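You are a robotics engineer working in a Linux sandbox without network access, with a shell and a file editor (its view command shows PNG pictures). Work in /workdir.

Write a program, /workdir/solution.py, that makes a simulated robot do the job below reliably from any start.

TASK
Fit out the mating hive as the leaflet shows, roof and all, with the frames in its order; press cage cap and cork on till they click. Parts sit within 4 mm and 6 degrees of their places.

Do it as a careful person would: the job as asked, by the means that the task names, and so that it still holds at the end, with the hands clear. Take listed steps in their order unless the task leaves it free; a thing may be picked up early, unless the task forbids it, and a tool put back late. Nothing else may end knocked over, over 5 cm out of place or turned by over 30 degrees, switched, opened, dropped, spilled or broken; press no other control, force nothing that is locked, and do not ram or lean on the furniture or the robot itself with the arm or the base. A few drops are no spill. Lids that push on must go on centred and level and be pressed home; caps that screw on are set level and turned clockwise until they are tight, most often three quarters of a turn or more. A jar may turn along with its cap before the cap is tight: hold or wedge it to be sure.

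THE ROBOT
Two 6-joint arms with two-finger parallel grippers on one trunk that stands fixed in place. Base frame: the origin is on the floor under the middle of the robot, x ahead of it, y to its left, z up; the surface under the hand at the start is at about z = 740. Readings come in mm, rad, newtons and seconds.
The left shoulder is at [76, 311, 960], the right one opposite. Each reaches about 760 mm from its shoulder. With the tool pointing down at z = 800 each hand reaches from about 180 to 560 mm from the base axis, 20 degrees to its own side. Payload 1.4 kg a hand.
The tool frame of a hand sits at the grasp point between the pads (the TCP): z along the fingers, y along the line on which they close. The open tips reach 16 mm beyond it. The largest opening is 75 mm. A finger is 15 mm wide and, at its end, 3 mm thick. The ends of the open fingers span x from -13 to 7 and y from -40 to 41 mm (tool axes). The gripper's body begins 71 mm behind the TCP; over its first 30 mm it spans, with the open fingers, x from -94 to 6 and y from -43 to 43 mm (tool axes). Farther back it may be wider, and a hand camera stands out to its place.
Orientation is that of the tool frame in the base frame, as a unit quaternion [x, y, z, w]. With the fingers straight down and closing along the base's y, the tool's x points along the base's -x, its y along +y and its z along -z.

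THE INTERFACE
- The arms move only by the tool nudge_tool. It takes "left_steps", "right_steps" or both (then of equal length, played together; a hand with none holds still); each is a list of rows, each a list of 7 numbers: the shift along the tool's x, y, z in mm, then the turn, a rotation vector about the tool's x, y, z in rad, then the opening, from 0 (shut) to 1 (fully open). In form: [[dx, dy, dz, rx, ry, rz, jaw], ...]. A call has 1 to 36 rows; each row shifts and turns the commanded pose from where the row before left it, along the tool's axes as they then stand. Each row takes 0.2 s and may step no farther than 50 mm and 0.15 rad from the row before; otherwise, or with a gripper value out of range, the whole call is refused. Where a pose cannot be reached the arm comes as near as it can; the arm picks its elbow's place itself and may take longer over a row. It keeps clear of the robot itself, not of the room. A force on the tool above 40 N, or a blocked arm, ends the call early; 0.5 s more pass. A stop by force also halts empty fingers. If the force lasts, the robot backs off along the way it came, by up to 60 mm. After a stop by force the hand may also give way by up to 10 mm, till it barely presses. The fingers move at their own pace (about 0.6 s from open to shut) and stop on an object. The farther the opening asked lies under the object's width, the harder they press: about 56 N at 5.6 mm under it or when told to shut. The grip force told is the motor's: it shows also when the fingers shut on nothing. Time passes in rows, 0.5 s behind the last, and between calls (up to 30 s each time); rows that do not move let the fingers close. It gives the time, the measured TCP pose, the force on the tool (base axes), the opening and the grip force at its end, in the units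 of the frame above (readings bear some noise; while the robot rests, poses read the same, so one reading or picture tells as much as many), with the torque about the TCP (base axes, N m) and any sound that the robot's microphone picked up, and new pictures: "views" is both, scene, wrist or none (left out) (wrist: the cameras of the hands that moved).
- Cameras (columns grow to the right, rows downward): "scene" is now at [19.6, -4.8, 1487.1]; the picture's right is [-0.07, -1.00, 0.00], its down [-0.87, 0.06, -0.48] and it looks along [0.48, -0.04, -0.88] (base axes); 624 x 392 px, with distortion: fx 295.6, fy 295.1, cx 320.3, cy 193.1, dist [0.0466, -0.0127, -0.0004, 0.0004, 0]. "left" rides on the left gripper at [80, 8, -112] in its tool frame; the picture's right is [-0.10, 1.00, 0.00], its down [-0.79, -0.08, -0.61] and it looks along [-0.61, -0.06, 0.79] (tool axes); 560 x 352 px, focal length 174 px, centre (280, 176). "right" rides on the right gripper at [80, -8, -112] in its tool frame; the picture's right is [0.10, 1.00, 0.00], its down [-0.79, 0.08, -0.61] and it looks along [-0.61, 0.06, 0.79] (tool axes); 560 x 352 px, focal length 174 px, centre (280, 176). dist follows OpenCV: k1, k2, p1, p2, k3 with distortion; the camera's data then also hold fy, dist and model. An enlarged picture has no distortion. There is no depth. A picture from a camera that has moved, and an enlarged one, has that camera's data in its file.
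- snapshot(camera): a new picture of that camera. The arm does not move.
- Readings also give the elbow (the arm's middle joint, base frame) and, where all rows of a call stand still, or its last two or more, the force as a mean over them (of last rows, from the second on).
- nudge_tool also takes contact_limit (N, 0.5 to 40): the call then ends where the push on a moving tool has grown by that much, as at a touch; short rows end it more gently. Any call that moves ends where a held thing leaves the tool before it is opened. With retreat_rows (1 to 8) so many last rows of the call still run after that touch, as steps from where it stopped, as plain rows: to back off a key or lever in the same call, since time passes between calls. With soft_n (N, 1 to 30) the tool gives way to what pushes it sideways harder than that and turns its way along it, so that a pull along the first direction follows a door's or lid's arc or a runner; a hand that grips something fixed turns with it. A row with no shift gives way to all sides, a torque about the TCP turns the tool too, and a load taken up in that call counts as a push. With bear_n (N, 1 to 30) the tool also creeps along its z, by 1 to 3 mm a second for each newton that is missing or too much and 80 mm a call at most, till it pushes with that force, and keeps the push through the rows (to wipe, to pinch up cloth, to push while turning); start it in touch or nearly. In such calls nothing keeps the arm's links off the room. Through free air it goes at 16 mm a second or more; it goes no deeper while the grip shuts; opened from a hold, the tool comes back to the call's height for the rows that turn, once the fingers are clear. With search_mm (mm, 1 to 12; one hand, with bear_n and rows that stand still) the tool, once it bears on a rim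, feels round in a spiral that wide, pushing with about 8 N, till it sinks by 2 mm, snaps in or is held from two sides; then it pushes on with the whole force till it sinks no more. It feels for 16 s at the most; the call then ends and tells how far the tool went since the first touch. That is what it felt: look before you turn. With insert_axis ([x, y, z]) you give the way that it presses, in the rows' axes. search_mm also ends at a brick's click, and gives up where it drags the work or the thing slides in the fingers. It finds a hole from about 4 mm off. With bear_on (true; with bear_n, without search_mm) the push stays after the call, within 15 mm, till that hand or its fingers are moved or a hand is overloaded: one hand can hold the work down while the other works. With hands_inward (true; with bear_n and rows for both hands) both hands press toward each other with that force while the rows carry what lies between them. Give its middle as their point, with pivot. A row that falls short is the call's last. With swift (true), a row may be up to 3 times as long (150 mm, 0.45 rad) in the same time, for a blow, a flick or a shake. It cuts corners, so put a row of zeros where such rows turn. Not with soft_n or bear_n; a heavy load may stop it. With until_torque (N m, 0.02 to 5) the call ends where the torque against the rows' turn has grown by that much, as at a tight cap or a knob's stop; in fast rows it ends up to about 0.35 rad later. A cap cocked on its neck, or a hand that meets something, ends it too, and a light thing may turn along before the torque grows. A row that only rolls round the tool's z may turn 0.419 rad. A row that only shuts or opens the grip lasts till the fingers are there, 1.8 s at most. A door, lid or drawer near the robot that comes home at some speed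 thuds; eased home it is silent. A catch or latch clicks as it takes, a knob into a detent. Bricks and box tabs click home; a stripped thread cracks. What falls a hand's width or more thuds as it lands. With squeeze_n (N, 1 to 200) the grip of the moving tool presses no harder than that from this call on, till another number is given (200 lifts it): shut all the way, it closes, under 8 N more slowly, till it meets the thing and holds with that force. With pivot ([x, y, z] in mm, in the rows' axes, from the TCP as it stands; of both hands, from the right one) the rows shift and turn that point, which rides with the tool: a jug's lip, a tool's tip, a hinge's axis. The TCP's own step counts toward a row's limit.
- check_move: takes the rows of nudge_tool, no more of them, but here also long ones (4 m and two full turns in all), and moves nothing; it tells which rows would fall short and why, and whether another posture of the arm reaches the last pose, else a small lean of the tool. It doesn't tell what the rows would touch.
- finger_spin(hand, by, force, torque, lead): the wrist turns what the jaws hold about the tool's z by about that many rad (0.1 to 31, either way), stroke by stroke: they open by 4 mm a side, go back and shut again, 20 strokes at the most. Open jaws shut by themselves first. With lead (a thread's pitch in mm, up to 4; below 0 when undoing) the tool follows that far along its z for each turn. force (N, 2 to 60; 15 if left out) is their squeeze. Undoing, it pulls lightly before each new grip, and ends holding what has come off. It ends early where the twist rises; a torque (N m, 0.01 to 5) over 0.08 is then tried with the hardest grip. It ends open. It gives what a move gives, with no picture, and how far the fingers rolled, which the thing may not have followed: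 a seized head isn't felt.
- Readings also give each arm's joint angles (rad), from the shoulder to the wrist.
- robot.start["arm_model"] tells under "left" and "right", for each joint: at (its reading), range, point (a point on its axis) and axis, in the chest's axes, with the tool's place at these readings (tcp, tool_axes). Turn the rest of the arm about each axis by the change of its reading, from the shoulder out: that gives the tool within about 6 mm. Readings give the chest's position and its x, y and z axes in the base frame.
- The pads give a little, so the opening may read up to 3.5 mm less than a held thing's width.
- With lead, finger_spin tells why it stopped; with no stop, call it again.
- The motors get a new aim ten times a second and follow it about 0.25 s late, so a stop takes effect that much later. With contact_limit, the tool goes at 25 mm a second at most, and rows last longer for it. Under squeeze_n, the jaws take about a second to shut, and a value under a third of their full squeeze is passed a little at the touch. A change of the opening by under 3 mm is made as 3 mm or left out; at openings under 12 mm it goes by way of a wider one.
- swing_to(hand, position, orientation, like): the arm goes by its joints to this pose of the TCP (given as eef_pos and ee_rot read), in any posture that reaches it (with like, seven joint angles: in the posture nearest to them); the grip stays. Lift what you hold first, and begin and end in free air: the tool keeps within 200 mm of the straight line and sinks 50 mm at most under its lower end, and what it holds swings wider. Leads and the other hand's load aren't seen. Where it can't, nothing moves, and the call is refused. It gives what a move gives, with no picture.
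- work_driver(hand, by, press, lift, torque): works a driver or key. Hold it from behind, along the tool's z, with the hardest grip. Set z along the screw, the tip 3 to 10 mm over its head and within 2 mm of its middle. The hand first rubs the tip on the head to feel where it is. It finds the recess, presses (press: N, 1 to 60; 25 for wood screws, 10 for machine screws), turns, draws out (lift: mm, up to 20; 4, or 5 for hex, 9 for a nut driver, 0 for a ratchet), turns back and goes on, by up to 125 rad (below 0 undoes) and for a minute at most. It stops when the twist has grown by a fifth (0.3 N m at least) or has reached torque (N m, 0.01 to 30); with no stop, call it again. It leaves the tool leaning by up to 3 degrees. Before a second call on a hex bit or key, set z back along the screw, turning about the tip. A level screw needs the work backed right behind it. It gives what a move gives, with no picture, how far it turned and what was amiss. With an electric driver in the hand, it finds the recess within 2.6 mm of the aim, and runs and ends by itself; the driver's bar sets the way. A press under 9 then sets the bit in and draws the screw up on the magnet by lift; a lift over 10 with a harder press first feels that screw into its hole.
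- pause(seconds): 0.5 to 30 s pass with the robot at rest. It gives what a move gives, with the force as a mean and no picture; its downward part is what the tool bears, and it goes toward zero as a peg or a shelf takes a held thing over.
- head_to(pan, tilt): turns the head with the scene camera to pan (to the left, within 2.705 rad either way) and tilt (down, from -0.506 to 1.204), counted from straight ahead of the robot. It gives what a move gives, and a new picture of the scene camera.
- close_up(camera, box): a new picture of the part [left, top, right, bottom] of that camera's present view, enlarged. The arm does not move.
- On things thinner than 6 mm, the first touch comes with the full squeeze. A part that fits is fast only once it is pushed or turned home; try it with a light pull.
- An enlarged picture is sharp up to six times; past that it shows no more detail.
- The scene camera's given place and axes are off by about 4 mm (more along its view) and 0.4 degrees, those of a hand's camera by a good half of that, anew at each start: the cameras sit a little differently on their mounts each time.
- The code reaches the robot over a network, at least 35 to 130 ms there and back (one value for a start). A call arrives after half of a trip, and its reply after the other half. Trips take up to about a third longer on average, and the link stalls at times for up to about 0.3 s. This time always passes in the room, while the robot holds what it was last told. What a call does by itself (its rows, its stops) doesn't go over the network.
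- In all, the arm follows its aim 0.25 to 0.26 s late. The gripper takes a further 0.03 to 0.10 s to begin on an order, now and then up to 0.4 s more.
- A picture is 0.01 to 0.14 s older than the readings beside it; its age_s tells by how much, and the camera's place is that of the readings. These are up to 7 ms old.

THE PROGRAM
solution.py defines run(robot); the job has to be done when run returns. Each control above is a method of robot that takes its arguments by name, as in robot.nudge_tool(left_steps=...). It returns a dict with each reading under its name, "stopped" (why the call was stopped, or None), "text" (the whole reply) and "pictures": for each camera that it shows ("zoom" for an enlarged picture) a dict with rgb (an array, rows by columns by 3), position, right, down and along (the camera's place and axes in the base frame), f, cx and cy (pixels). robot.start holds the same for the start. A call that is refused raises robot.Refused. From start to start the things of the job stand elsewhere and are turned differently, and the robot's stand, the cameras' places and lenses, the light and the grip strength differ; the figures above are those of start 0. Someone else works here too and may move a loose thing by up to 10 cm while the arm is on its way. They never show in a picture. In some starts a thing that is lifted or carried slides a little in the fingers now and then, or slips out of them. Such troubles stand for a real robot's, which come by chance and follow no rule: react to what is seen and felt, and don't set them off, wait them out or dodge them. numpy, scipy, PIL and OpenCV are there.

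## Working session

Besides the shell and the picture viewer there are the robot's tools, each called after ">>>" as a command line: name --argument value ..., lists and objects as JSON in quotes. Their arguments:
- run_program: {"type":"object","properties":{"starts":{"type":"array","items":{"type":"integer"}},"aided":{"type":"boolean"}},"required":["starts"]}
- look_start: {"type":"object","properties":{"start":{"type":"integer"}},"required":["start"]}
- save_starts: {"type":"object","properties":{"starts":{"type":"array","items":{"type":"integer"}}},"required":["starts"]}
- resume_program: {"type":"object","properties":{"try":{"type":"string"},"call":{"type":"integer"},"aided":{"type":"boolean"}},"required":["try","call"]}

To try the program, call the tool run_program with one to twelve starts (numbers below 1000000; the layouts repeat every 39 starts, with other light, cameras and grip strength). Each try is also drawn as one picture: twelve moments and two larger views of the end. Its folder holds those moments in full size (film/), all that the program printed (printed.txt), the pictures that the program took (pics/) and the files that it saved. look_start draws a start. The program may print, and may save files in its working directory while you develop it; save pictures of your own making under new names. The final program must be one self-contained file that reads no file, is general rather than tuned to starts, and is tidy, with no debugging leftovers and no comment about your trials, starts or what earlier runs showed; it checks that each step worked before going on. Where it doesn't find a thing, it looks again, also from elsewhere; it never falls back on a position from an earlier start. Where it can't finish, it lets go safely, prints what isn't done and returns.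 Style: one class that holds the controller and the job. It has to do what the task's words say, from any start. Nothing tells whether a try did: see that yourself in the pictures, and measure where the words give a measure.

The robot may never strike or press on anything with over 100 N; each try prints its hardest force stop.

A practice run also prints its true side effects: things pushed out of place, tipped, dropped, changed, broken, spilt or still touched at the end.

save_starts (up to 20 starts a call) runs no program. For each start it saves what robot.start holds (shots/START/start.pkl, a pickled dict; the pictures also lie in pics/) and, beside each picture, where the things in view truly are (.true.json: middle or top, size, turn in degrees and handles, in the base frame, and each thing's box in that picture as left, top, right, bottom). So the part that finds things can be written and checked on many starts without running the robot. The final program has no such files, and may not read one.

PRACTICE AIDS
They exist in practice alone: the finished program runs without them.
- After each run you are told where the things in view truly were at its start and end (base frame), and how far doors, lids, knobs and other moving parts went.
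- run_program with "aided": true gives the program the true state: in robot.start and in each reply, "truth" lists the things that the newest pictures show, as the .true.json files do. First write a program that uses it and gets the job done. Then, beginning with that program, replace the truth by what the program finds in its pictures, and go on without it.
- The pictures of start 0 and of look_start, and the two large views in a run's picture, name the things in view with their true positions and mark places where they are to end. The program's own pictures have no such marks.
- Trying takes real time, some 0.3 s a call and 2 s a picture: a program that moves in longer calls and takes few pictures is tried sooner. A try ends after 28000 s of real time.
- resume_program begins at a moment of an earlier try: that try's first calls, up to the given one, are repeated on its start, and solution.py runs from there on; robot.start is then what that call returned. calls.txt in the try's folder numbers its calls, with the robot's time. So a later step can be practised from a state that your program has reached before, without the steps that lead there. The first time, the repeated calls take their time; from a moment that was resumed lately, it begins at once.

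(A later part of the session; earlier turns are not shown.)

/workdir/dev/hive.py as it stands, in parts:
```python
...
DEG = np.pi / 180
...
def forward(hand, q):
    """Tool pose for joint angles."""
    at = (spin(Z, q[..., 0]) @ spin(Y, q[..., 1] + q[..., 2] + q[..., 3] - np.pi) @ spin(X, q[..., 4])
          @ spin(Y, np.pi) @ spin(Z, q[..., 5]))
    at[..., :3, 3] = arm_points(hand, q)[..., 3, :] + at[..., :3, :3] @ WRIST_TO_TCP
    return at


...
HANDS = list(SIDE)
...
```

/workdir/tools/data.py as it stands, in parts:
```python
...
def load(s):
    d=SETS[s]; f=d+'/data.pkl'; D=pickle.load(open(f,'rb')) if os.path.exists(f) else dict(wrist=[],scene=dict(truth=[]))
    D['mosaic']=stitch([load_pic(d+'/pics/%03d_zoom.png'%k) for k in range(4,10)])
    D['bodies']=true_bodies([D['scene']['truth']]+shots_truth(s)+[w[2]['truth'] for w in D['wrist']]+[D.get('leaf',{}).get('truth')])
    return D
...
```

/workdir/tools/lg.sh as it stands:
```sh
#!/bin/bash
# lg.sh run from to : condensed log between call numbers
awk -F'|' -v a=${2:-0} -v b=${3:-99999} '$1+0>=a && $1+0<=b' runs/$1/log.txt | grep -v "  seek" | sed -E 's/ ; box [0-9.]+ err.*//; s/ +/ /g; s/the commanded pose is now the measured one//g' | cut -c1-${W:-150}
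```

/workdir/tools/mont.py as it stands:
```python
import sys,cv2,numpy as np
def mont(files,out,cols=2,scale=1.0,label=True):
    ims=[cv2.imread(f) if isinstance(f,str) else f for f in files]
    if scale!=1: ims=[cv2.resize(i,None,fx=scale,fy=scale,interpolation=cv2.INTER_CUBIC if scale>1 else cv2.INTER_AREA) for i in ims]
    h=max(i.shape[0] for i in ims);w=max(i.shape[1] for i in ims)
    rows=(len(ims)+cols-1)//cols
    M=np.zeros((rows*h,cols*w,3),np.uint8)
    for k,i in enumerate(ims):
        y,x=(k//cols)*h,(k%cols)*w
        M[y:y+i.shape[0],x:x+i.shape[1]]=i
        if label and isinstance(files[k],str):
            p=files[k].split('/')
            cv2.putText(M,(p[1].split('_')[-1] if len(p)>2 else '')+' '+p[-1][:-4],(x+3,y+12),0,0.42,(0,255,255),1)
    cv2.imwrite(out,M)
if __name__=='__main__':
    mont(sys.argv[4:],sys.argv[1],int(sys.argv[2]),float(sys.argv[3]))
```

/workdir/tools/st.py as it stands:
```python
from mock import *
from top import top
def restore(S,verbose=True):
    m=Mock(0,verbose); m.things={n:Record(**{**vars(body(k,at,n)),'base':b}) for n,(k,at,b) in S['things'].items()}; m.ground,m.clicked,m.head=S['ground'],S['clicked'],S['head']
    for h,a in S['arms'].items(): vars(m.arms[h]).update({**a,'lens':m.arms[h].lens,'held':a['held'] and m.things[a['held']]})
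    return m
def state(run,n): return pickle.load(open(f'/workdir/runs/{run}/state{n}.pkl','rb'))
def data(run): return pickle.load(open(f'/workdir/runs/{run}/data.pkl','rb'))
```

```bash
cd /workdir/tools && cat > jl.py <<'EOF'
"joint log: jl.py run hand from to"
from data import *
D=pickle.load(open('/workdir/runs/%s/data.pkl'%sys.argv[1],'rb')); h=sys.argv[2]; a,b=map(int,sys.argv[3:5]); P=None
f=lambda v,p=1:' '.join('%5.*f'%(p,x) for x in v)
for n,c,A,t in D['log']:
    aim,q,o,held,sag,slack,F,T=A[h]
    if a<=n<=b and c in('nudge_tool','swing_to') and P is not None:
        if n<a+3: print('q',f(q/DEG,0),'sag',f(sag/DEG),'slack',f(slack/DEG))
        print(n,'lead',f((aim-q)/DEG),'|dq',f((q-P)/DEG),'|d',f((forward(h,q)-forward(h,P))[:3,3]),'|F',F and f(F,0))
    P=q
EOF
python3 jl.py 028_start29 left 311 361; python3 jl.py 028_start29 left 380 398
```

```text
q   -41    39    57    49   -12    16 sag   0.1  -0.1   0.6  -0.1  -0.0  -0.0 slack   0.3   1.2   1.0   1.0   0.9   0.9
311 lead   0.4   1.0   0.7   0.1  -0.3  -0.7 |dq  -0.1   0.0   0.5   0.0   0.1  -0.1 |d  -2.0   0.4  -3.2 |F    -2     2     1
q   -40    39    58    48   -12    16 sag   0.1  -0.1   0.6  -0.1  -0.0  -0.0 slack   0.3   1.2   1.0   1.0   0.9   0.9
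312 lead   0.3   0.5   1.5  -1.5  -0.9  -0.7 |dq   0.3   0.0   0.6  -0.5  -0.2  -0.1 |d   1.7   2.0  -2.9 |F     2    -2     4
q   -40    39    59    47   -12    16 sag   0.1  -0.1   0.6  -0.1  -0.0  -0.0 slack   0.3   1.2   1.0   1.0   0.9   0.9
313 lead   0.3   0.3   1.3  -1.5  -0.8  -0.4 |dq   0.0   0.0   1.1  -1.4  -0.4   0.0 |d   0.4  -1.9  -4.1 |F     2    -4     4
314 lead   0.2   0.9   0.4  -0.3  -0.5   0.8 |dq   0.0   0.0   0.7  -0.6   0.0   0.1 |d   0.1  -0.0  -3.1 |F    -1     1     1
315 lead   0.2   0.5   0.6  -1.0  -0.3   0.4 |dq   0.0   0.0   2.8  -1.9   0.0   0.0 |d  -2.1   1.7 -14.0 |F     4    -3     4
316 lead   0.2   0.2   1.1  -1.6  -0.3   0.4 |dq   0.0   0.0   1.9  -2.0   0.1  -0.1 |d   0.7  -0.2  -8.2 |F     2    -3     2
317 lead   0.3   0.1   1.2  -1.6  -0.2   0.2 |dq  -0.1   0.0   2.3  -3.0   0.0   0.0 |d   1.2  -2.4  -8.9 |F     4    -4     3
318 lead   0.2  -0.0   0.6  -1.0   0.8   0.1 |dq   0.0   0.0   2.9  -3.0   0.1   0.0 |d  -0.1   0.3 -12.7 |F     4    -4     2
319 lead   0.2  -0.1   0.7  -1.0   0.6   0.1 |dq   0.0   0.0   2.5  -2.1   0.3   0.0 |d  -1.3   2.4 -11.6 |F     3    -2     1
320 lead   0.3  -0.1   1.1  -1.2  -0.7   0.1 |dq  -0.1   0.0   2.1  -2.6  -0.1  -0.1 |d  -0.5  -1.5  -8.3 |F     4    -4     2
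321 lead   0.2   1.6   0.4  -0.6   0.5   0.0 |dq   0.0   0.3   0.5  -1.6   0.3   0.0 |d   3.2  -1.7  -2.9 |F     1    -1     4
322 lead   0.1   1.6   0.4  -0.6   0.6   0.0 |dq   0.1   0.0   0.0   0.0  -0.1   0.0 |d   0.5   0.6   0.0 |F    -1    -0     0
323 lead  -0.0   0.4  -1.5   1.1   0.1  -0.2 |dq   0.1   0.0 -15.7  17.3  -0.1   0.2 |d  -2.0   3.0  66.0 |F    -8     6    -5
324 lead   0.0  -2.3  -0.4   0.1  -0.8  -0.1 |dq   0.0  -0.1  -0.2   0.5  -0.1   0.0 |d  -1.2   0.6   1.1 |F    -1    -0    -4
325 lead   0.1  -2.3  -0.9   0.0  -0.5  -0.7 |dq   0.0  -0.9  -0.1   0.0   0.0  -0.2 |d  -0.1  -0.0   8.6 |F     0     0    -4
326 lead   0.0  -1.4  -1.3   0.1  -0.3  -0.5 |dq   0.1   0.0   0.0  -0.1   0.0   0.0 |d   0.7   0.1   0.2 |F     1    -1    -3
329 lead   0.1  -0.9  -0.8  -0.1  -0.2  -0.3 |dq   0.0   0.0  -1.0   0.1   0.0   0.0 |d   2.2  -1.9   6.2 |F     1    -2    -0
330 lead   0.1   0.9  -0.2   0.4  -0.1  -0.2 |dq   0.0   0.1   0.0   0.4   0.0   0.0 |d  -1.1   1.0  -1.8 |F    -8     5    -2
333 lead   0.1   1.2   0.1   0.2  -0.8   0.9 |dq   0.0   0.0   0.0   0.0   0.0   0.1 |d   0.0   0.0   0.0 |F    -0     0     3
334 lead   0.2   1.7   0.1   0.1  -0.9   0.7 |dq  -0.1   0.2   0.2   0.0  -0.1   0.6 |d  -0.7   0.0  -2.9 |F     0    -0     3
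335 lead   0.2   0.7   0.3  -1.1  -0.5  -0.7 |dq   0.0   1.7   0.0  -0.1   0.0  -0.2 |d   0.5  -0.6 -15.4 |F    -5     3    -1
336 lead   0.1  -1.5   0.4  -1.1  -0.3  -0.4 |dq   0.1  -0.1   0.0  -0.4   0.0  -0.1 |d   1.5  -0.6   1.7 |F     3    -2    -0
337 lead   0.2   1.0   0.5  -1.5  -0.8  -0.2 |dq  -0.1   0.4   0.0  -0.1   0.0   0.0 |d  -0.2  -0.6  -3.5 |F    -5     5    -1
338 lead   0.2  -2.6   1.7  -2.0  -0.5  -0.6 |dq   0.0   0.0   5.8  -4.9   0.0  -0.2 |d  -1.8   1.3 -26.9 |F    10    -9     2
339 lead   0.2  -2.4   1.0  -1.5  -0.3  -0.3 |dq   0.0  -0.4   0.3  -1.4   0.0  -0.1 |d   3.3  -2.9   4.3 |F     7    -6     0
340 lead   0.1  -2.4   1.1  -1.7  -0.2  -0.2 |dq   0.0  -1.1   5.1  -4.0   0.0   0.0 |d  -3.7   3.1 -14.6 |F    10    -9     1
341 lead   0.1   1.4   0.6  -1.1  -0.8   0.6 |dq   0.0   0.4   0.3  -1.7   0.0   0.2 |d   3.9  -3.1  -2.4 |F    -1    -2     4
342 lead   0.1   1.4   0.6  -1.0  -0.9   0.6 |dq   0.0   0.0   0.0  -0.1   0.1   0.0 |d   0.6  -0.0   0.2 |F     0    -1     1
343 lead   0.1   1.3  -2.0   1.3   0.0  -0.1 |dq   0.1   0.1 -12.0  12.9  -0.1   0.1 |d  -3.2   3.1  50.0 |F   -10     7    -6
344 lead   0.1  -1.5  -0.8  -1.2  -0.9  -0.8 |dq   0.0  -0.1  -0.1   0.0  -0.1  -0.1 |d  -0.0  -0.5   1.8 |F     1    -1    -2
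345 lead   0.1  -1.9  -0.4  -1.2  -0.8  -0.7 |dq   0.0  -0.1   0.1  -0.3  -0.5  -0.2 |d  -0.6  -1.5   1.0 |F     5    -4    -0
348 lead   0.1  -2.1   0.0  -0.6  -0.5   0.7 |dq   0.0  -0.5   0.0  -0.2   0.0   0.1 |d   0.5  -0.3   5.0 |F     8    -7     1
351 lead   0.1   0.9   0.1  -0.4  -0.3   0.4 |dq   0.0   0.1   0.2   0.0   0.0   0.0 |d  -0.4   0.3  -2.1 |F     4    -3     3
352 lead   0.1   1.4   0.2  -0.8  -0.2   0.2 |dq   0.0   0.0   0.1  -0.3   0.0   0.0 |d   0.7  -0.6  -0.1 |F    -3     2     1
353 lead   0.1   1.5   0.4  -0.5  -0.1   0.8 |dq   0.0   0.6   0.0   0.0   0.0   0.0 |d   0.1  -0.1  -5.7 |F     1    -1     3
354 lead   0.1   1.8   0.2  -0.7  -0.1   0.8 |dq   0.0   0.2   0.3  -0.3   0.0   0.1 |d   0.2  -0.1  -2.8 |F     1    -1     3
355 lead   0.1   0.9   0.8  -1.2  -0.0   0.3 |dq   0.0   0.1   3.1  -2.0   0.0   0.1 |d  -2.3   2.1 -16.5 |F     2    -2     3
356 lead   0.1   1.3   0.6  -1.5  -0.1   0.3 |dq   0.0   0.4   0.1  -1.1   0.1  -0.1 |d   2.9  -2.3  -2.5 |F    -1     2     2
357 lead   0.1  -2.1   0.7  -1.5  -0.1   0.2 |dq   0.0  -0.2   6.1  -5.0   0.0   0.0 |d  -3.5   3.0 -26.9 |F    11    -8     0
358 lead   0.1  -2.2   0.7  -1.3  -0.0   0.6 |dq   0.0   0.0   0.0  -1.4   0.0   0.1 |d   4.3  -3.5   2.5 |F     8    -8     0
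359 lead   0.1  -1.3   0.7  -1.4  -0.0   0.3 |dq   0.0  -0.1   2.7  -1.9   0.0   0.0 |d  -3.1   2.6 -12.7 |F     8    -7     2
360 lead   0.2   1.6   0.4  -0.9  -0.0   0.2 |dq  -0.1   0.1   0.3  -1.6   0.0   0.0 |d   3.4  -3.6   0.6 |F    -1     0     3
361 lead   0.2   1.5   0.4  -0.9  -0.0   0.2 |dq   0.0   0.1   0.0   0.0   0.0   0.0 |d  -0.1   0.1  -1.0 |F     5    -4     2
q   -40    39    58    48   -12    17 sag   0.1  -0.1   0.6  -0.1  -0.0  -0.0 slack   0.3   1.2   1.0   1.0   0.9   0.9
380 lead   0.1   0.9   0.3  -0.2  -0.1   0.6 |dq   0.0   0.1   0.1   0.0   0.0   0.2 |d  -0.1   0.3  -1.7 |F    -0    -0     1
q   -40    39    58    48   -12    17 sag   0.1  -0.1   0.6  -0.1  -0.0  -0.0 slack   0.3   1.2   1.0   1.0   0.9   0.9
381 lead   0.1   1.3  -0.0  -0.1  -0.0   0.7 |dq   0.0   0.0   0.5  -0.1   0.0   0.0 |d  -1.0   0.8  -2.7 |F     1    -2     4
q   -40    39    59    48   -12    16 sag   0.1  -0.1   0.6  -0.1  -0.0  -0.0 slack   0.3   1.2   1.0   1.0   0.9   0.9
382 lead   0.3   1.5  -0.3  -1.0  -0.0  -0.6 |dq  -0.1   0.4   0.5  -0.5   0.0  -0.1 |d  -0.5  -1.1  -5.9 |F    -0    -0     3
383 lead   0.1   1.0   0.1  -1.2   0.8  -0.3 |dq   0.1   0.8   0.0  -0.5   0.1  -0.1 |d   2.4  -0.5  -6.4 |F    -5     5    -1
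384 lead   0.1  -2.2   0.9  -1.4   0.5  -0.2 |dq   0.0  -0.2   4.5  -3.5   0.0   0.0 |d  -2.3   1.9 -19.6 |F    10    -9     2
385 lead   0.1  -2.0   0.7  -1.1   0.3  -0.1 |dq   0.0  -0.4   0.1  -1.3   0.0   0.0 |d   3.8  -3.2   5.6 |F    12   -10     2
386 lead   0.1   1.8   0.3  -0.3  -0.8   0.8 |dq   0.0   0.1   0.4  -0.4  -0.1   0.3 |d   0.1   0.0  -2.8 |F     1    -1     3
387 lead   0.1   1.8   0.2  -0.4  -0.8   0.8 |dq   0.0   0.0   0.1   0.1   0.0   0.0 |d  -0.7   0.6  -0.9 |F     1    -1     1
388 lead  -0.1   1.2  -2.0   1.2   0.5  -0.7 |dq  -0.1   0.1  -9.7  10.0   0.7  -0.5 |d  -3.6   3.8  40.5 |F   -11     9    -6
389 lead   0.6  -1.2   1.0  -1.5  -1.2  -0.8 |dq  40.8 -48.8  70.8 -23.3   4.0  -5.9 |d -66.5 351.3 -38.1 |F     6    -1     2
391 lead   0.1   1.8   2.4   3.2   2.1   0.8 |dq  -1.1   5.5   9.8 -21.8   0.1  -1.4 |d  26.5  -7.7 -47.0 |F     2    -1     9
392 lead   0.1   2.4   1.8   8.8   3.6   2.0 |dq   0.1   0.0   0.0   0.5   0.0   0.2 |d  -1.8   0.5  -1.1 |F    -0    -2     5
393 lead   0.5   2.4   2.1  10.3   3.8   2.6 |dq  -0.4   0.8  -0.7   2.1   1.2   0.6 |d  -4.5   1.6  -5.2 |F    -0    -1     9
394 lead   0.9   2.8   1.9  10.5   2.3   2.9 |dq   0.1   0.2  -0.3   0.4   0.0   0.2 |d   0.0   0.8  -0.1 |F    -2    -5     6
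395 lead   0.5   2.3   0.9   6.4   1.4   1.1 |dq   0.1   2.8  -3.7   4.2   0.0   0.6 |d   2.6   1.1  -2.1 |F    -2    -2     4
396 lead   0.4   2.5   1.2   4.2   0.9  -1.1 |dq   0.0   0.3  -0.3   0.4  -0.1  -0.2 |d  -0.3  -0.3  -0.7 |F    -5    -0     8
397 lead   0.3   3.2   1.2   3.3   0.5  -1.2 |dq   0.0   0.1  -0.1   0.0   0.0  -0.1 |d   0.6  -0.1   0.3 |F    -8     0    10
398 lead   0.3   3.3   1.2   3.3   0.6  -1.3 |dq   0.0  -0.1   0.0   0.0  -0.1   0.1 |d   0.1  -0.2   0.4 |F     2    -2     4
```

```bash
cd /workdir && W=200 tools/lg.sh 028_start29 413 780 | grep -v "settle\|look l \[.*\] 0\.[0-9]* $\|look r \[.*\] 0\.[0-9]* $" | head -60; ls runs/028_start29/film | head -20; tail -5 runs/028_start29/printed.txt
```

```text
413|598 refind foundation frame 0.07 [0 0 0 0 0 0] err[13.7 0.8 -51] tilt 42/0
413|598 opening 27.7
413|598 TROUBLE the foundation frame is gone
418|609 SURVEY
457|818 SURVEY
496|1036 SURVEY
535|1262 SURVEY
542|1262 refind feeder 0.71 [38 21 0 0 0 -29] err[-3 2.7 0]
574|1469 SURVEY
581|1469 refind feeder 0.26 [0 0 0 0 0 0] err[-22.8 26.4 0]
604|1630 PINCH foundation frame left cost 13.2 open [45 28] tool [0 -14 98] z [6 -1 -8] at [544 263 806]
606|1646 look l [1 -4.2 0.7] 0.39 found 0.58 err[-8.5 0.4 4.8] tilt 13/10
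608|1648 look l [0 -0.5 0] 0.67 found 0.67 err[-8.7 1.5 4.7] tilt 13/10
613|1655 opening 17.6
617|1661 look l [-2.1 -0.3 -5.2] grip[-3 10 4 0 1 0] 0.58 st0.72 found 0.54 rel[-1.9 0.7 0.7] tilt 2/2 TRUE[-84.6 5.8 147.4] y0
622|1666 look l [-1.5 -0.7 -2] grip[1 2 0 0 0 0] 0.59 st0.73 found 0.53 rel[-1.6 0.5 0.1] tilt 1/0 TRUE[-76.3 0.1 136.4] y0
627|1670 look l [0.6 0.8 0.4] grip[0 0 0 0 0 0] 0.59 st0.73 found 0.54 rel[-1.3 -0.1 0.3] TRUE[-78.6 0.2 140.4] y0
638|1683 feed True [-1.9 0.4 -5.3 0.6 0.2 -0.2] [9 -10 3]
641|1684 look l [-2.7 0.8 -3.1] grip[-2 -3 0 -2 1 0] 0.59 st0.55 found 0.56 rel[-2 -0.1 0.7] tilt 3/3 TRUE[-76.5 -4.4 47.5] y0
645|1686 look l [0.2 0.6 0.4] grip[0 0 0 0 0 0] 0.58 st0.60 found 0.55 rel[-1.8 -0.7 1.1] tilt 1/0 TRUE[-78.6 0.2 55.5] y0
651|1694 feed True [1.8 -1.8 5.1 0 -0.5 0.1] [-4 3 2]
652|1695 press [-0.7 1.1 -4.5 0.5 0.3 0] [-2 1 6] 
657|1699 look l [-1.5 -0.2 -2.2] 0.62 found 0.59 rel[-1.2 -0.6 -0.5] TRUE[-80.3 1.2 37.5] y0
657|1699 RESULT foundation frame True [-1.4 0.5 0] [0 0 -0.1]
657|1699 PINCH brood frame left cost 7.0 open [45 28] tool [0 4 92] z [6 -1 -8] at [400 337 797]
659|1704 look l [0 0 0] 0.19 brood 0.05 err[-92.4 196 0]
660|1704 refind brood frame 0.02 [0 0 0 0 0 0] err[-92.4 196 0]
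660|1704 opening 44.6
660|1704 TROUBLE the brood frame is gone
665|1714 SURVEY
672|1714 refind feeder 0.74 [31 -57 0 0 0 -26] err[-1.9 2.5 0]
681|1772 PINCH brood frame left cost 10.3 open [34 28] tool [0 30 98] z [2 -6 -8] at [489 144 797]
683|1792 look l [-0.4 -0.2 -0.3] 0.30 brood 0.56 err[-2.4 3.6 0]
687|1796 look l [-0.9 0.2 1.1] 0.51 brood 0.63 err[-2.3 3.2 0]
693|1804 opening 18.4
697|1810 look l [-2.4 -0.4 -3.5] grip[2 1 1 -1 -1 1] 0.54 st0.67 brood 0.59 rel[-1.2 0.5 -0.7] tilt 2/3 TRUE[-41.2 -4.5 143.4] y-2
702|1815 look l [-1.3 0.3 -2.1] grip[0 0 0 0 0 0] 0.55 st0.67 brood 0.59 rel[-1.4 0.3 -0.2] tilt 1/0 TRUE[-44.2 -1.7 137.4] y0
712|1827 feed False [2.3 -2.1 15.6 -0.3 -0.7 0.3] [1 0 2]
717|1832 look l [-1.9 0 -1.9] grip[0 0 0 0 0 0] 0.56 st0.67 brood 0.58 rel[-1 0.1 0.7] tilt 1/0 TRUE[-43.8 -3.1 136.4] y0
722|1835 look l [-0.7 -1.1 0.3] grip[0 0 0 0 0 0] 0.56 st0.68 brood 0.57 rel[-0.9 0.6 -0.3] tilt 1/1 TRUE[-44.6 -0.4 141.4] y0
725|1837 look l [-0.4 0 -0.3] grip[0 0 0 0 0 0] 0.56 st0.67 brood 0.56 rel[-0.6 0.3 0.5] tilt 1/1 TRUE[-45.1 -1.2 139.4] y0
736|1850 feed True [-1.2 0.6 0.4 0.3 -0.2 -0.2] [1 -2 2]
738|1850 look l [1.7 1.7 -1.5] grip[-2 1 0 0 1 0] 0.59 st0.54 brood 0.52 rel[-1.6 0 -0.6] tilt 1/2 TRUE[-46.4 -1.6 54.5] y0
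745|1856 look l [-1.1 -0.4 -0.2] grip[1 -1 0 0 0 0] 0.60 st0.54 brood 0.55 rel[-1 0 -0.5] TRUE[-43.7 -0.9 55.5] y0
752|1861 look l [0.8 0.8 0.5] grip[0 0 0 0 0 0] 0.60 st0.54 brood 0.53 rel[-1.7 0.3 -0.4] TRUE[-45.1 -1.2 55.5] y0
763|1873 feed True [2.2 -1.9 5.3 -0.1 -0.6 0.2] [-1 0 2]
764|1874 ! nudge_tool stopped in row 3 (left hand): the force on the tool passed its limit at 40 N (the readings are from after the stop);  ['stopped in row 3 (left hand): the force on the tool passed
765|1875 press [-0.8 0.2 -2.7 0.2 0.4 0] [-2 3 -2] 
770|1879 look l [-1.3 -0.8 -0.7] 0.62 brood 0.64 rel[-0.4 -0.6 -0.5] TRUE[-45.9 1.5 37.5] y0
770|1879 RESULT brood frame True [-0.5 0.9 0] [0 0 0]
770|1879 PINCH second brood frame left cost 9.7 open [34 34] tool [0 27 99] z [4 -1 -9] at [376 214 797]
772|1883 look l [0.7 -1.9 3] 0.28 secon 0.12 err[-271.4 56.1 1] tilt 5/0
773|1883 refind second brood frame 0.04 [0 0 0 0 0 0] err[-271.4 56.1 1] tilt 5/0
773|1883 opening 34.2
773|1883 TROUBLE the second brood frame is gone
778|1894 SURVEY
00_0s.png
01_99s.png
02_169s.png
03_347s.png
04_670s.png
05_1036s.png
06_1262s.png
07_1714s.png
08_2277s.png
09_2832s.png
10_3015s.png
11_3226s.png
Trouble: nothing is seen of the second brood frame.
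Trouble: nothing is seen of the second brood frame.
Trouble: nothing is seen of the second brood frame.
Trouble: nothing is seen of the second brood frame.
Not fitted: second brood frame, honey frame, feeder, float, crown board, cage, cork, cap, roof.
```

View /workdir/runs/028_start29/film.png

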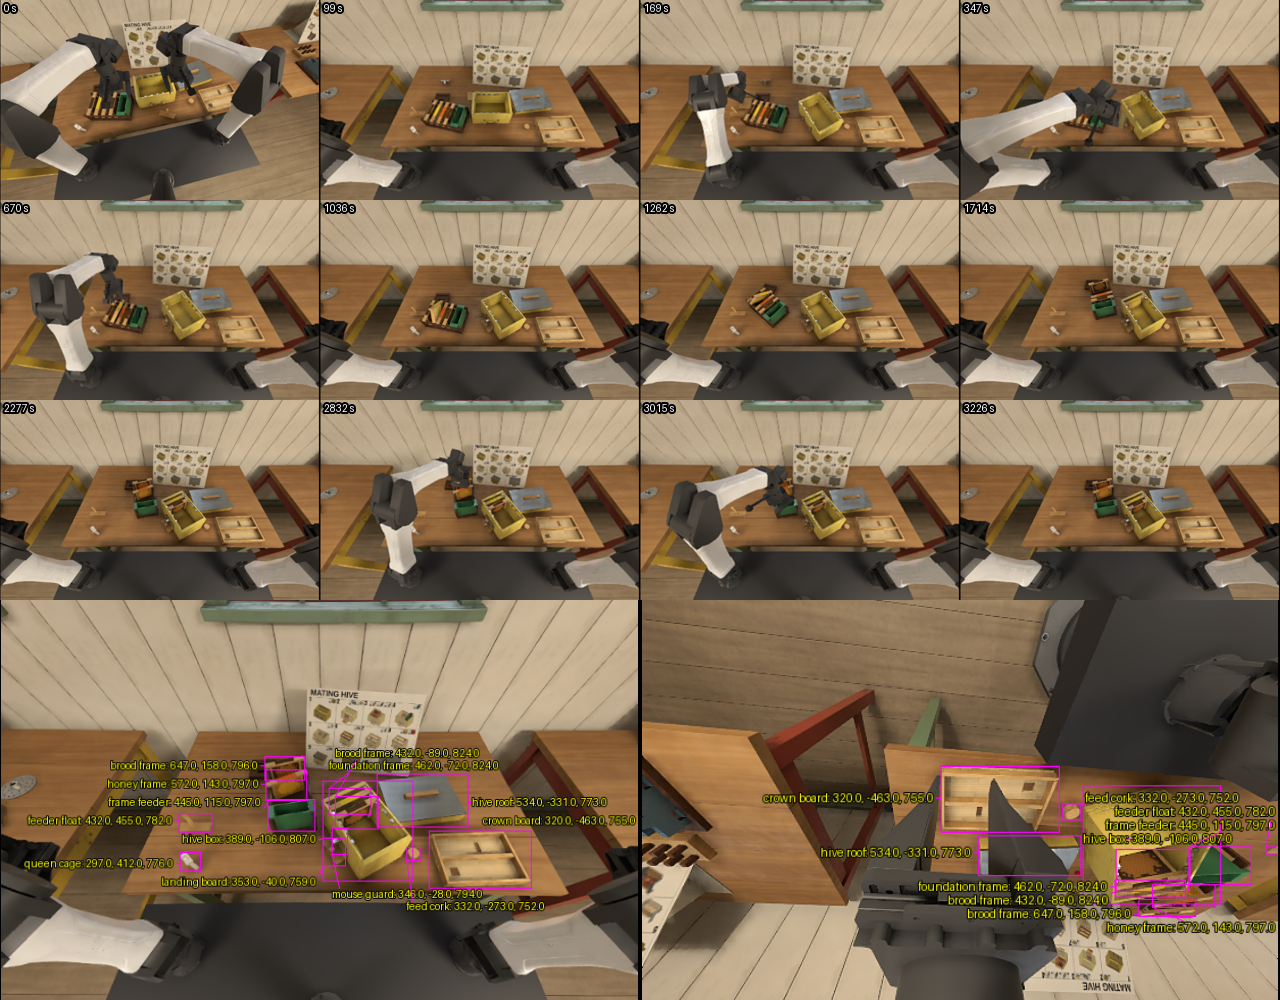

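```bash
cd /workdir/tools && export OMP_NUM_THREADS=1; python3 - <<'EOF'
from data import *
D=pickle.load(open('/workdir/runs/028_start29/data.pkl','rb'))
S=pickle.load(open('/workdir/runs/028_start29/state413.pkl','rb')) if os.path.exists('/workdir/runs/028_start29/state413.pkl') else None
print(sorted(int(f.split('state')[1][:-4]) for f in glob.glob('/workdir/runs/028_start29/state*.pkl')))
L={l['n']:l for l in D['looks']}
for n,c,A,t in D['log']:
    if 414<=n<=604:
        if n in L:
            l=L[n]; T=[t for t in l['truth'] or [] if t['name'] in('frame rack','frame feeder')]
            print(n,l['hand'],[(t['name'][6:],np.round(t['centre'][:2]).astype(int).tolist(),round(t['yaw'])) for t in T][:1],'rack' in l['post']['things'],[k[:4] for k in l['post']['lost']], 'tool',forward(l['hand'],A[l['hand']][1])[:3,3].round())
        elif c=='nudge_tool':
            for h in HANDS:
                aim,q=A[h][:2]
                if np.abs(aim-q).max()>3*DEG: print(n,h,'lead',((aim-q)/DEG).round(1),A[h][6])
EOF
```

```text
[0, 19, 44, 59, 87, 110, 188, 238, 281, 410, 604, 657, 681, 770]
427 left [('feeder', [367, 157], -102)] True ['foun'] tool [381. 300. 919.]
430 left [('feeder', [367, 157], -102)] True ['foun'] tool [501. 225. 961.]
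433 left [('feeder', [367, 157], -102)] True ['foun'] tool [420. 263. 921.]
436 left [('feeder', [367, 157], -102)] True ['foun'] tool [378. 124. 927.]
439 left [('feeder', [367, 157], -102)] True ['foun'] tool [400. 363. 920.]
442 left [('feeder', [367, 157], -102)] True ['foun'] tool [270. 322. 924.]
445 left [('feeder', [367, 157], -102)] True ['foun'] tool [442. 172. 915.]
448 left [('feeder', [367, 157], -102)] True ['foun'] tool [ 391.  171. 1002.]
451 left [('feeder', [367, 157], -102)] True ['foun'] tool [423. 128. 937.]
466 left [('feeder', [367, 157], -102)] True ['foun'] tool [420. 316. 934.]
469 left [('feeder', [367, 157], -102)] True ['foun'] tool [423. 271. 948.]
472 left [('feeder', [367, 157], -102)] True ['foun'] tool [ 371.  258. 1013.]
475 left [('feeder', [367, 157], -102)] True ['foun'] tool [350. 146. 917.]
478 left [('feeder', [367, 157], -102)] True ['foun'] tool [460. 387. 920.]
481 left [('feeder', [367, 157], -102)] True ['foun'] tool [373. 356. 912.]
484 left [('feeder', [367, 157], -102)] True ['foun'] tool [502. 163. 885.]
487 left [('feeder', [367, 157], -102)] True ['foun'] tool [414. 176. 927.]
490 left [('feeder', [367, 157], -102)] True ['foun'] tool [453. 154. 965.]
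505 left [('feeder', [367, 157], -102)] True ['foun'] tool [387. 317. 920.]
508 left [('feeder', [367, 157], -102)] True ['foun'] tool [415. 260. 946.]
511 left [('feeder', [367, 157], -102)] True ['foun'] tool [549. 228. 980.]
514 left [('feeder', [367, 157], -102)] True ['foun'] tool [333. 252. 925.]
517 left [('feeder', [405, 178], -131)] True ['foun'] tool [552. 263. 875.]
520 left [('feeder', [405, 178], -131)] True ['foun'] tool [310. 282. 916.]
523 left [('feeder', [405, 178], -131)] True ['foun'] tool [547. 513. 872.]
526 left [('feeder', [405, 178], -131)] True ['foun'] tool [300. 246. 915.]
529 left [('feeder', [405, 178], -131)] True ['foun'] tool [ 443.  148. 1004.]
544 left [('feeder', [405, 178], -131)] True ['foun'] tool [458. 281. 933.]
547 left [('feeder', [405, 178], -131)] True ['foun'] tool [404. 269. 930.]
550 left [('feeder', [405, 178], -131)] True ['foun'] tool [482. 286. 983.]
553 left [('feeder', [405, 178], -131)] True ['foun'] tool [544. 316. 936.]
556 left [('feeder', [405, 178], -131)] True ['foun'] tool [388. 131. 913.]
559 left [('feeder', [405, 178], -131)] True ['foun'] tool [400. 427. 927.]
562 left [('feeder', [429, 160], -138)] True ['foun'] tool [533. 190. 900.]
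565 left [('feeder', [430, 160], -138)] True ['foun'] tool [582. 203. 859.]
568 left [('feeder', [429, 160], -138)] True ['foun'] tool [447. 354. 930.]
583 left [('feeder', [429, 160], -138)] True ['foun'] tool [495. 250. 962.]
586 left [('feeder', [429, 160], -138)] True ['foun'] tool [474. 301. 943.]
590 right [('feeder', [429, 160], -138)] True ['foun'] tool [443. 207. 941.]
594 left [('feeder', [429, 160], -138)] True ['foun'] tool [432. 251. 939.]
597 left [('feeder', [429, 160], -138)] True ['foun'] tool [447. 279. 914.]
600 left [('feeder', [429, 160], -138)] True ['foun'] tool [438. 158. 913.]
603 left [('feeder', [429, 160], -138)] True ['foun'] tool [412. 159. 928.]
```

```bash
cd /workdir/tools && export OMP_NUM_THREADS=1; python3 jl.py 028_start29 left 753 766; cat lk.py | head -30; python3 lk.py 1.0 028_start20:627,631,633,637
```

```text
q   -44    32    88    24    -9    13 sag   0.0  -0.2  -0.3  -0.7  -0.0  -0.0 slack   0.4   1.3   1.2   1.0   0.8   1.1
753 lead   0.2  -0.1  -0.7  -0.6  -0.8   0.7 |dq  -0.1   0.0   0.0   0.0  -0.1   0.5 |d  -0.7  -0.8   0.0 |F    -4     2    -2
q   -44    32    88    24    -9    13 sag   0.0  -0.2  -0.3  -0.7  -0.0  -0.0 slack   0.4   1.3   1.2   1.0   0.8   1.1
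754 lead   0.1  -0.1  -0.5  -0.6  -0.6  -0.6 |dq   0.0   0.0   0.0   0.0   0.1  -0.4 |d  -0.0   0.1  -0.0 |F    -3     2    -1
q   -44    32    88    24    -9    13 sag   0.0  -0.2  -0.3  -0.7  -0.0  -0.0 slack   0.4   1.3   1.2   1.0   0.8   1.1
755 lead  -0.0  -0.2  -0.5  -0.6  -0.4   0.7 |dq   0.1   0.0   0.0   0.0   0.0   0.1 |d   0.8   0.8   0.0 |F    -1     0    -1
756 lead  -0.0  -0.2  -0.3  -0.6  -0.9   0.4 |dq   0.0   0.0  -0.1   0.0  -0.1   0.0 |d  -0.0  -0.4   0.4 |F    -2     2    -1
757 lead   0.0  -0.2  -0.3  -0.6  -0.9   0.2 |dq   0.0   0.0   0.0   0.0  -0.2   0.0 |d  -0.5  -0.5   0.1 |F    -1    -0    -0
758 lead   0.0   0.7  -0.3  -0.6  -0.5   0.1 |dq   0.0   0.4   0.0   0.0  -0.1   0.0 |d  -0.4   0.2  -3.4 |F    -7     7    -2
759 lead   0.0   0.8  -0.3  -0.6  -0.3   0.7 |dq   0.0   0.1   0.0   0.0   0.1   0.2 |d   0.2   0.3  -1.0 |F    -3     4    -0
760 lead   0.1   1.2  -0.3  -1.4  -0.2  -1.0 |dq  -0.1   0.3   0.0  -0.4   0.0   0.0 |d   0.1  -1.5  -1.7 |F    -3     3     1
761 lead   0.1   1.1  -0.3  -1.0   0.6  -0.7 |dq   0.0   0.7   0.0  -0.1   0.2  -0.4 |d  -0.1   0.6  -5.7 |F    -3     3     1
762 lead   0.1   0.6   0.9  -1.8   0.3   0.7 |dq   0.0   0.0   0.8  -1.2   0.0   0.2 |d   0.4  -0.3  -2.6 |F     1    -1     2
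763 lead   0.1   1.3   0.4  -1.5   0.2   0.4 |dq   0.0   0.2   0.1  -0.7   0.0   0.0 |d   1.5  -1.5  -0.5 |F    -1    -0     2
764 lead   0.1   2.3   1.4   0.8   0.6   0.5 |dq   0.0   0.3   0.0   0.1  -0.1  -0.1 |d  -1.0   0.4  -3.1 |F     0     1    -0
765 lead   0.0   0.0   0.1   0.0   0.0   0.0 |dq   0.0   0.0  -0.1   0.0   0.0   0.0 |d   0.2  -0.2   0.3 |F    -2     3    -2
766 lead   0.0  -0.2  -0.3  -0.5  -0.0  -0.0 |dq   0.0   0.0   0.1  -0.1   0.0   0.0 |d   0.1  -0.1  -0.1 |F     2    -2     1
"lk.py k run:n,n ... : recorded looks with the fitted outlines (k = enlargement; negative = no outlines)"
from st import *
@cache
def pic_files(run):
    F=sorted((f for f in glob.glob(f'/workdir/runs/{run}/pics/*.png') if not os.path.basename(f).startswith('000')),key=lambda f:int(os.path.basename(f).split('_')[0]))
    N=[l[0] for l in data(run)['log'] if l[1] in('snapshot','close_up','head_to')]
    assert len(F)==len(N),(len(F),len(N)); return dict(zip(N,F))
def pic_of(run,n): return load_pic(pic_files(run)[n])
def looks(run):
    out={}
    for L in data(run)['looks']: out[L['n']]=L
    return out
def views_of(run,L):
    V=L['views']
    for k,v in enumerate(V):
        p=pic_of(run,L['n']-len(V)+1+k); v.image=view_of(p,v.at).image; v.raw=p['rgb']
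    return V
def things_of(S): return {n:Record(**{**vars(body(k,at,n)),'base':b}) for n,(k,at,b) in S['things'].items()}
if __name__=='__main__':
    ims=[]; k=float(sys.argv[1])
    for a in sys.argv[2:]:
        run,ns=a.split(':'); LL=looks(run)
        for n in ns.split(','):
            L=LL[int(n)]
            for v in views_of(run,L): v.image=v.raw.astype(np.float32); ims.append(draw(v,list(things_of(L['post']).values()) if k>0 else [],k=abs(k)))
    mont(ims,'/tmp/m.png',2)
```

View /tmp/m.png

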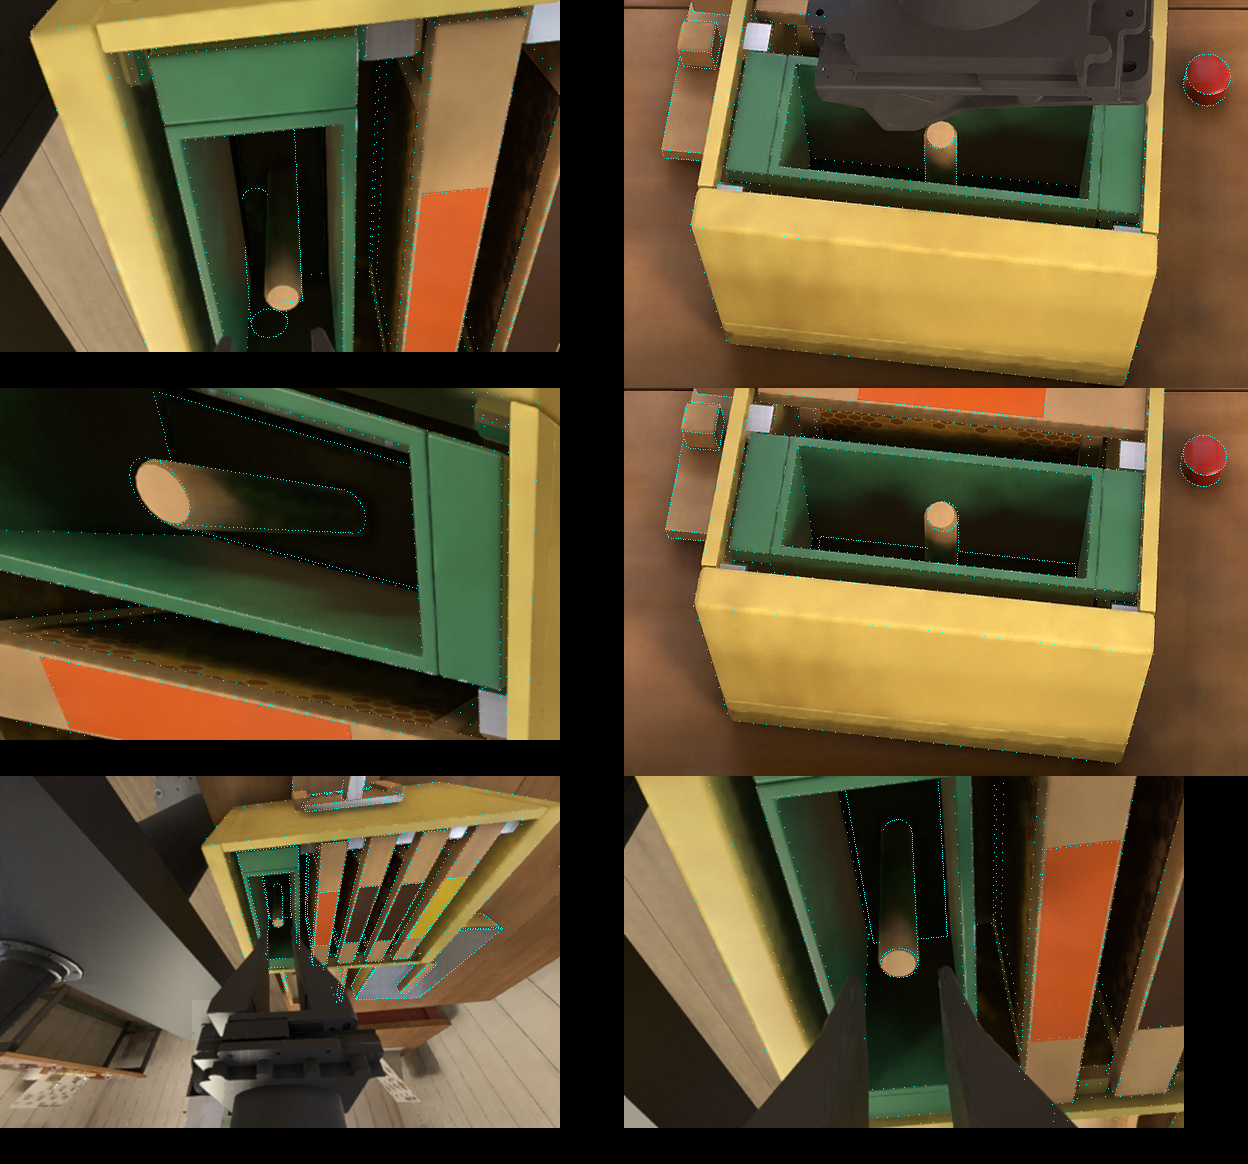

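```bash
cd /workdir && sed -n 9,57p src/50_find.py; sed -n 101,106p src/50_find.py; sed -n 218,278p src/50_find.py; grep -n "heap" src/*.py | cut -c1-170
```

```text
def colour_odds(tone, paint, side):
    """Log odds that a tone is that of a paint on a level or an upright face, and not background."""
    def density(middle, spread):
        return np.exp(-0.5 * (((tone - middle) / spread) ** 2).sum(-1)) / np.prod(spread, axis=-1)

    background = 0.7 * density(PAINT_TONES[0], PAINT_SPREADS[0]) + 40
    own = density(PAINT_TONES[paint] + np.multiply.outer(side, SIDE_SHADE), PAINT_SPREADS[paint])
    return np.log(own / background + 0.15).clip(max=2)


def faces(view, bodies, thing, count):
    """Points spread over what shows of a body's faces: where, their paint, and whether they are upright."""
    corners = project(view, carry(thing.at, thing.shape.hull))[0].clip(-2000, 3000)
    steps = np.arange(8 * count)[:, None] * [0.7549, 0.5698] % 1
    rays = rays_of(view, corners.min(0) + steps * np.ptp(corners, axis=0))
    rays = rays[cast(view.at[:3, 3], rays, [thing])[1] == 0][:count]
    far, who, paint, normal = cast(view.at[:3, 3], rays, [thing] + [other for other in bodies if other is not thing])
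    points = view.at[:3, 3] + far[:, None] * rays
    seen = (who == 0) & in_sight(view, points)
    return Record(points=points[seen], paint=paint[seen], side=normal[seen, 2] < 0.5, share=seen.sum() / max(len(rays), 1))


def balanced(values, groups):
    """A mean that falls steeply where any one group's values are low."""
    counts = np.bincount(np.array(groups, int))
    means = (np.bincount(np.array(groups, int), values) + 0.1) / (counts + 1)
    return np.prod(means ** (counts / max(len(groups), 1))) * len(groups) / (len(groups) + 3)


def proof(views, bodies, thing):
    """How well the views bear a body out: by edges and by colour (each about 0 to 1), and how much of it shows."""
    edges, runs, colours, paints, share = [], [], [], [], 0
    others = [other for other in bodies if other is not thing]
    for number, view in enumerate(views):
        marks, face = outline(view, bodies, [thing], 120), faces(view, bodies, thing, 150)
        if len(marks.points) and len(face.points):
            beside = [cast(view.at[:3, 3], rays_of(view, marks.pixels + side * marks.across), others)[1] for side in (-3, 3)]
            own = beside[0] == beside[1]
            places, weights = crossings(view, marks, 4)
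            edges += list((weights * np.exp(-0.5 * places ** 2 / (1 + (0.6 * marks.scale[:, None]) ** 2))).max(1)[own])
            runs += list(4 * number + np.round(np.arctan2(*marks.across[own].T) * 4 / np.pi) % 4)
            seen = tones(sample(view.image, project(view, face.points)[0])) - view.table
            off = (seen - PAINT_TONES[face.paint] - np.outer(face.side, SIDE_SHADE)) / PAINT_SPREADS[face.paint]
            colours += list(1 / (1 + ((off ** 2).mean(1) / 3) ** 2))
            paints += list(face.paint)
            share = max(share, face.share)
    return Record(edges=balanced(edges, runs), colour=balanced(colours, paints), share=share)


def heights_at(places, known):
    """The level of the table, or of the known body on it, at some places."""
    eye = np.r_[places.mean(0), 2e4]
    return (eye[2] - cast(eye, unit(np.c_[places, np.full(len(places), TABLE + 50)] - eye), known)[0]).clip(TABLE)


def mismatch(kind, first, second):
    """How far the corners of a thing lie apart in two poses, allowing for its symmetry."""
    hull = SHAPES[kind].hull
    return np.linalg.norm(carry(first @ likenesses(kind), hull) - carry(second, hull), axis=-1).max(-1).min()


def on_table(thing, shift, turn):
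    """The play of a thing that may slide and turn on its support."""
    return [thing], freedoms(pose(carry(thing.at, thing.shape.middle)), [shift, shift, 0, 0, 0, turn])


def in_the_air(thing, shift, turn):
    """The play of a thing that may also be tilted or raised."""
    return [thing], freedoms(pose(middle_of(thing)), [shift] * 3 + [turn] * 3)


def tried(views, known, kind, at, play, turn):
    """A thing fitted to views from a first pose, with its proof; None if there is no room for it there."""
    thing = body(kind, at)
    fit(views, known + [thing], [thing], [play(thing, 4, turn)], stages=(0, 1))
    thing.proof = proof(views, known + [thing], thing)
    return thing if fits_in(kind, thing.at, known, 6) and corners_of(thing)[:, 2].min() > TABLE - 4 else None


def search(views, known, kind, rests, near, reach, fallen=False):
    """The best supported pose of a thing near a place, with its proof; None if nothing there resembles it."""
    views, found = [evened(view, known) for view in views], []
    for view in views:
        for rank, at in zip(range(16), candidates(view, known, kind, rests, near, reach, fallen)):
            if rank > 4 and any(found) and credit(best_of(found).proof) > SURE:
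                break
            found.append(tried(views, known, kind, at, on_table, 5 / np.linalg.norm(SHAPES[kind].half)))
            propped = fallen and tried(views, known, kind, at, in_the_air, 10 * DEG)
            if propped:
                propped.proof.edges *= 0.85
                found.append(propped)
    return best_of(found)


def best_of(finds):
    return max(filter(None, finds), key=lambda thing: credit(thing.proof), default=None)


def credit(shown):
    return shown.edges * shown.colour ** 0.5 * min(1, 0.5 + shown.share)


def find(views, known, kind):
    """Looks all over the table for a thing as it usually stands; frames and feeder may hang in the rack."""
    frames = [thing.at[:2, 3] for thing in known if thing.kind in FRAMES and not thing.base]
    row = (np.mean(frames, axis=0), (125, 125)) if frames else TABLE_AREA
    if kind in FRAMES:
        top = search(views, known, kind + " top", [pose(HANGING * Z)], *row)
        return top and Record(**vars(body(kind, top.at)), proof=top.proof)
    for rack in (thing for thing in known if thing.kind == "rack" and kind == "feeder"):
        found = search(views, known, kind, [pose(HANGING * Z)], rack.at[:2, 3], (130, 130))
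        if found and credit(found.proof) > FAIR and (np.abs(carry(inverse(rack.at), found.at[:3, 3])[:2]) < [115, 25]).all():
            return found
    return search(views, known, kind, rests_of(kind)[:1], *{"rack": row, "leaflet": FAR_SIDE}.get(kind, TABLE_AREA))


src/30_shapes.py:104:    "heap": block(90, 90, (0, 95), "dark"),
src/70_robot.py:55:            self.lost[rider.name] = body("heap", pose((*middle_of(rider)[:2], TABLE)))
src/73_survey.py:86:        for heap in self.lost.values():
src/73_survey.py:87:            needs += 3 * np.exp(-((TABLE_SPOTS - heap.at[:2, 3]) ** 2).sum(1) / 120 ** 2)
src/73_survey.py:110:                    self.lost[thing.name] = body("heap", pose((*middle_of(thing)[:2], TABLE)))
```

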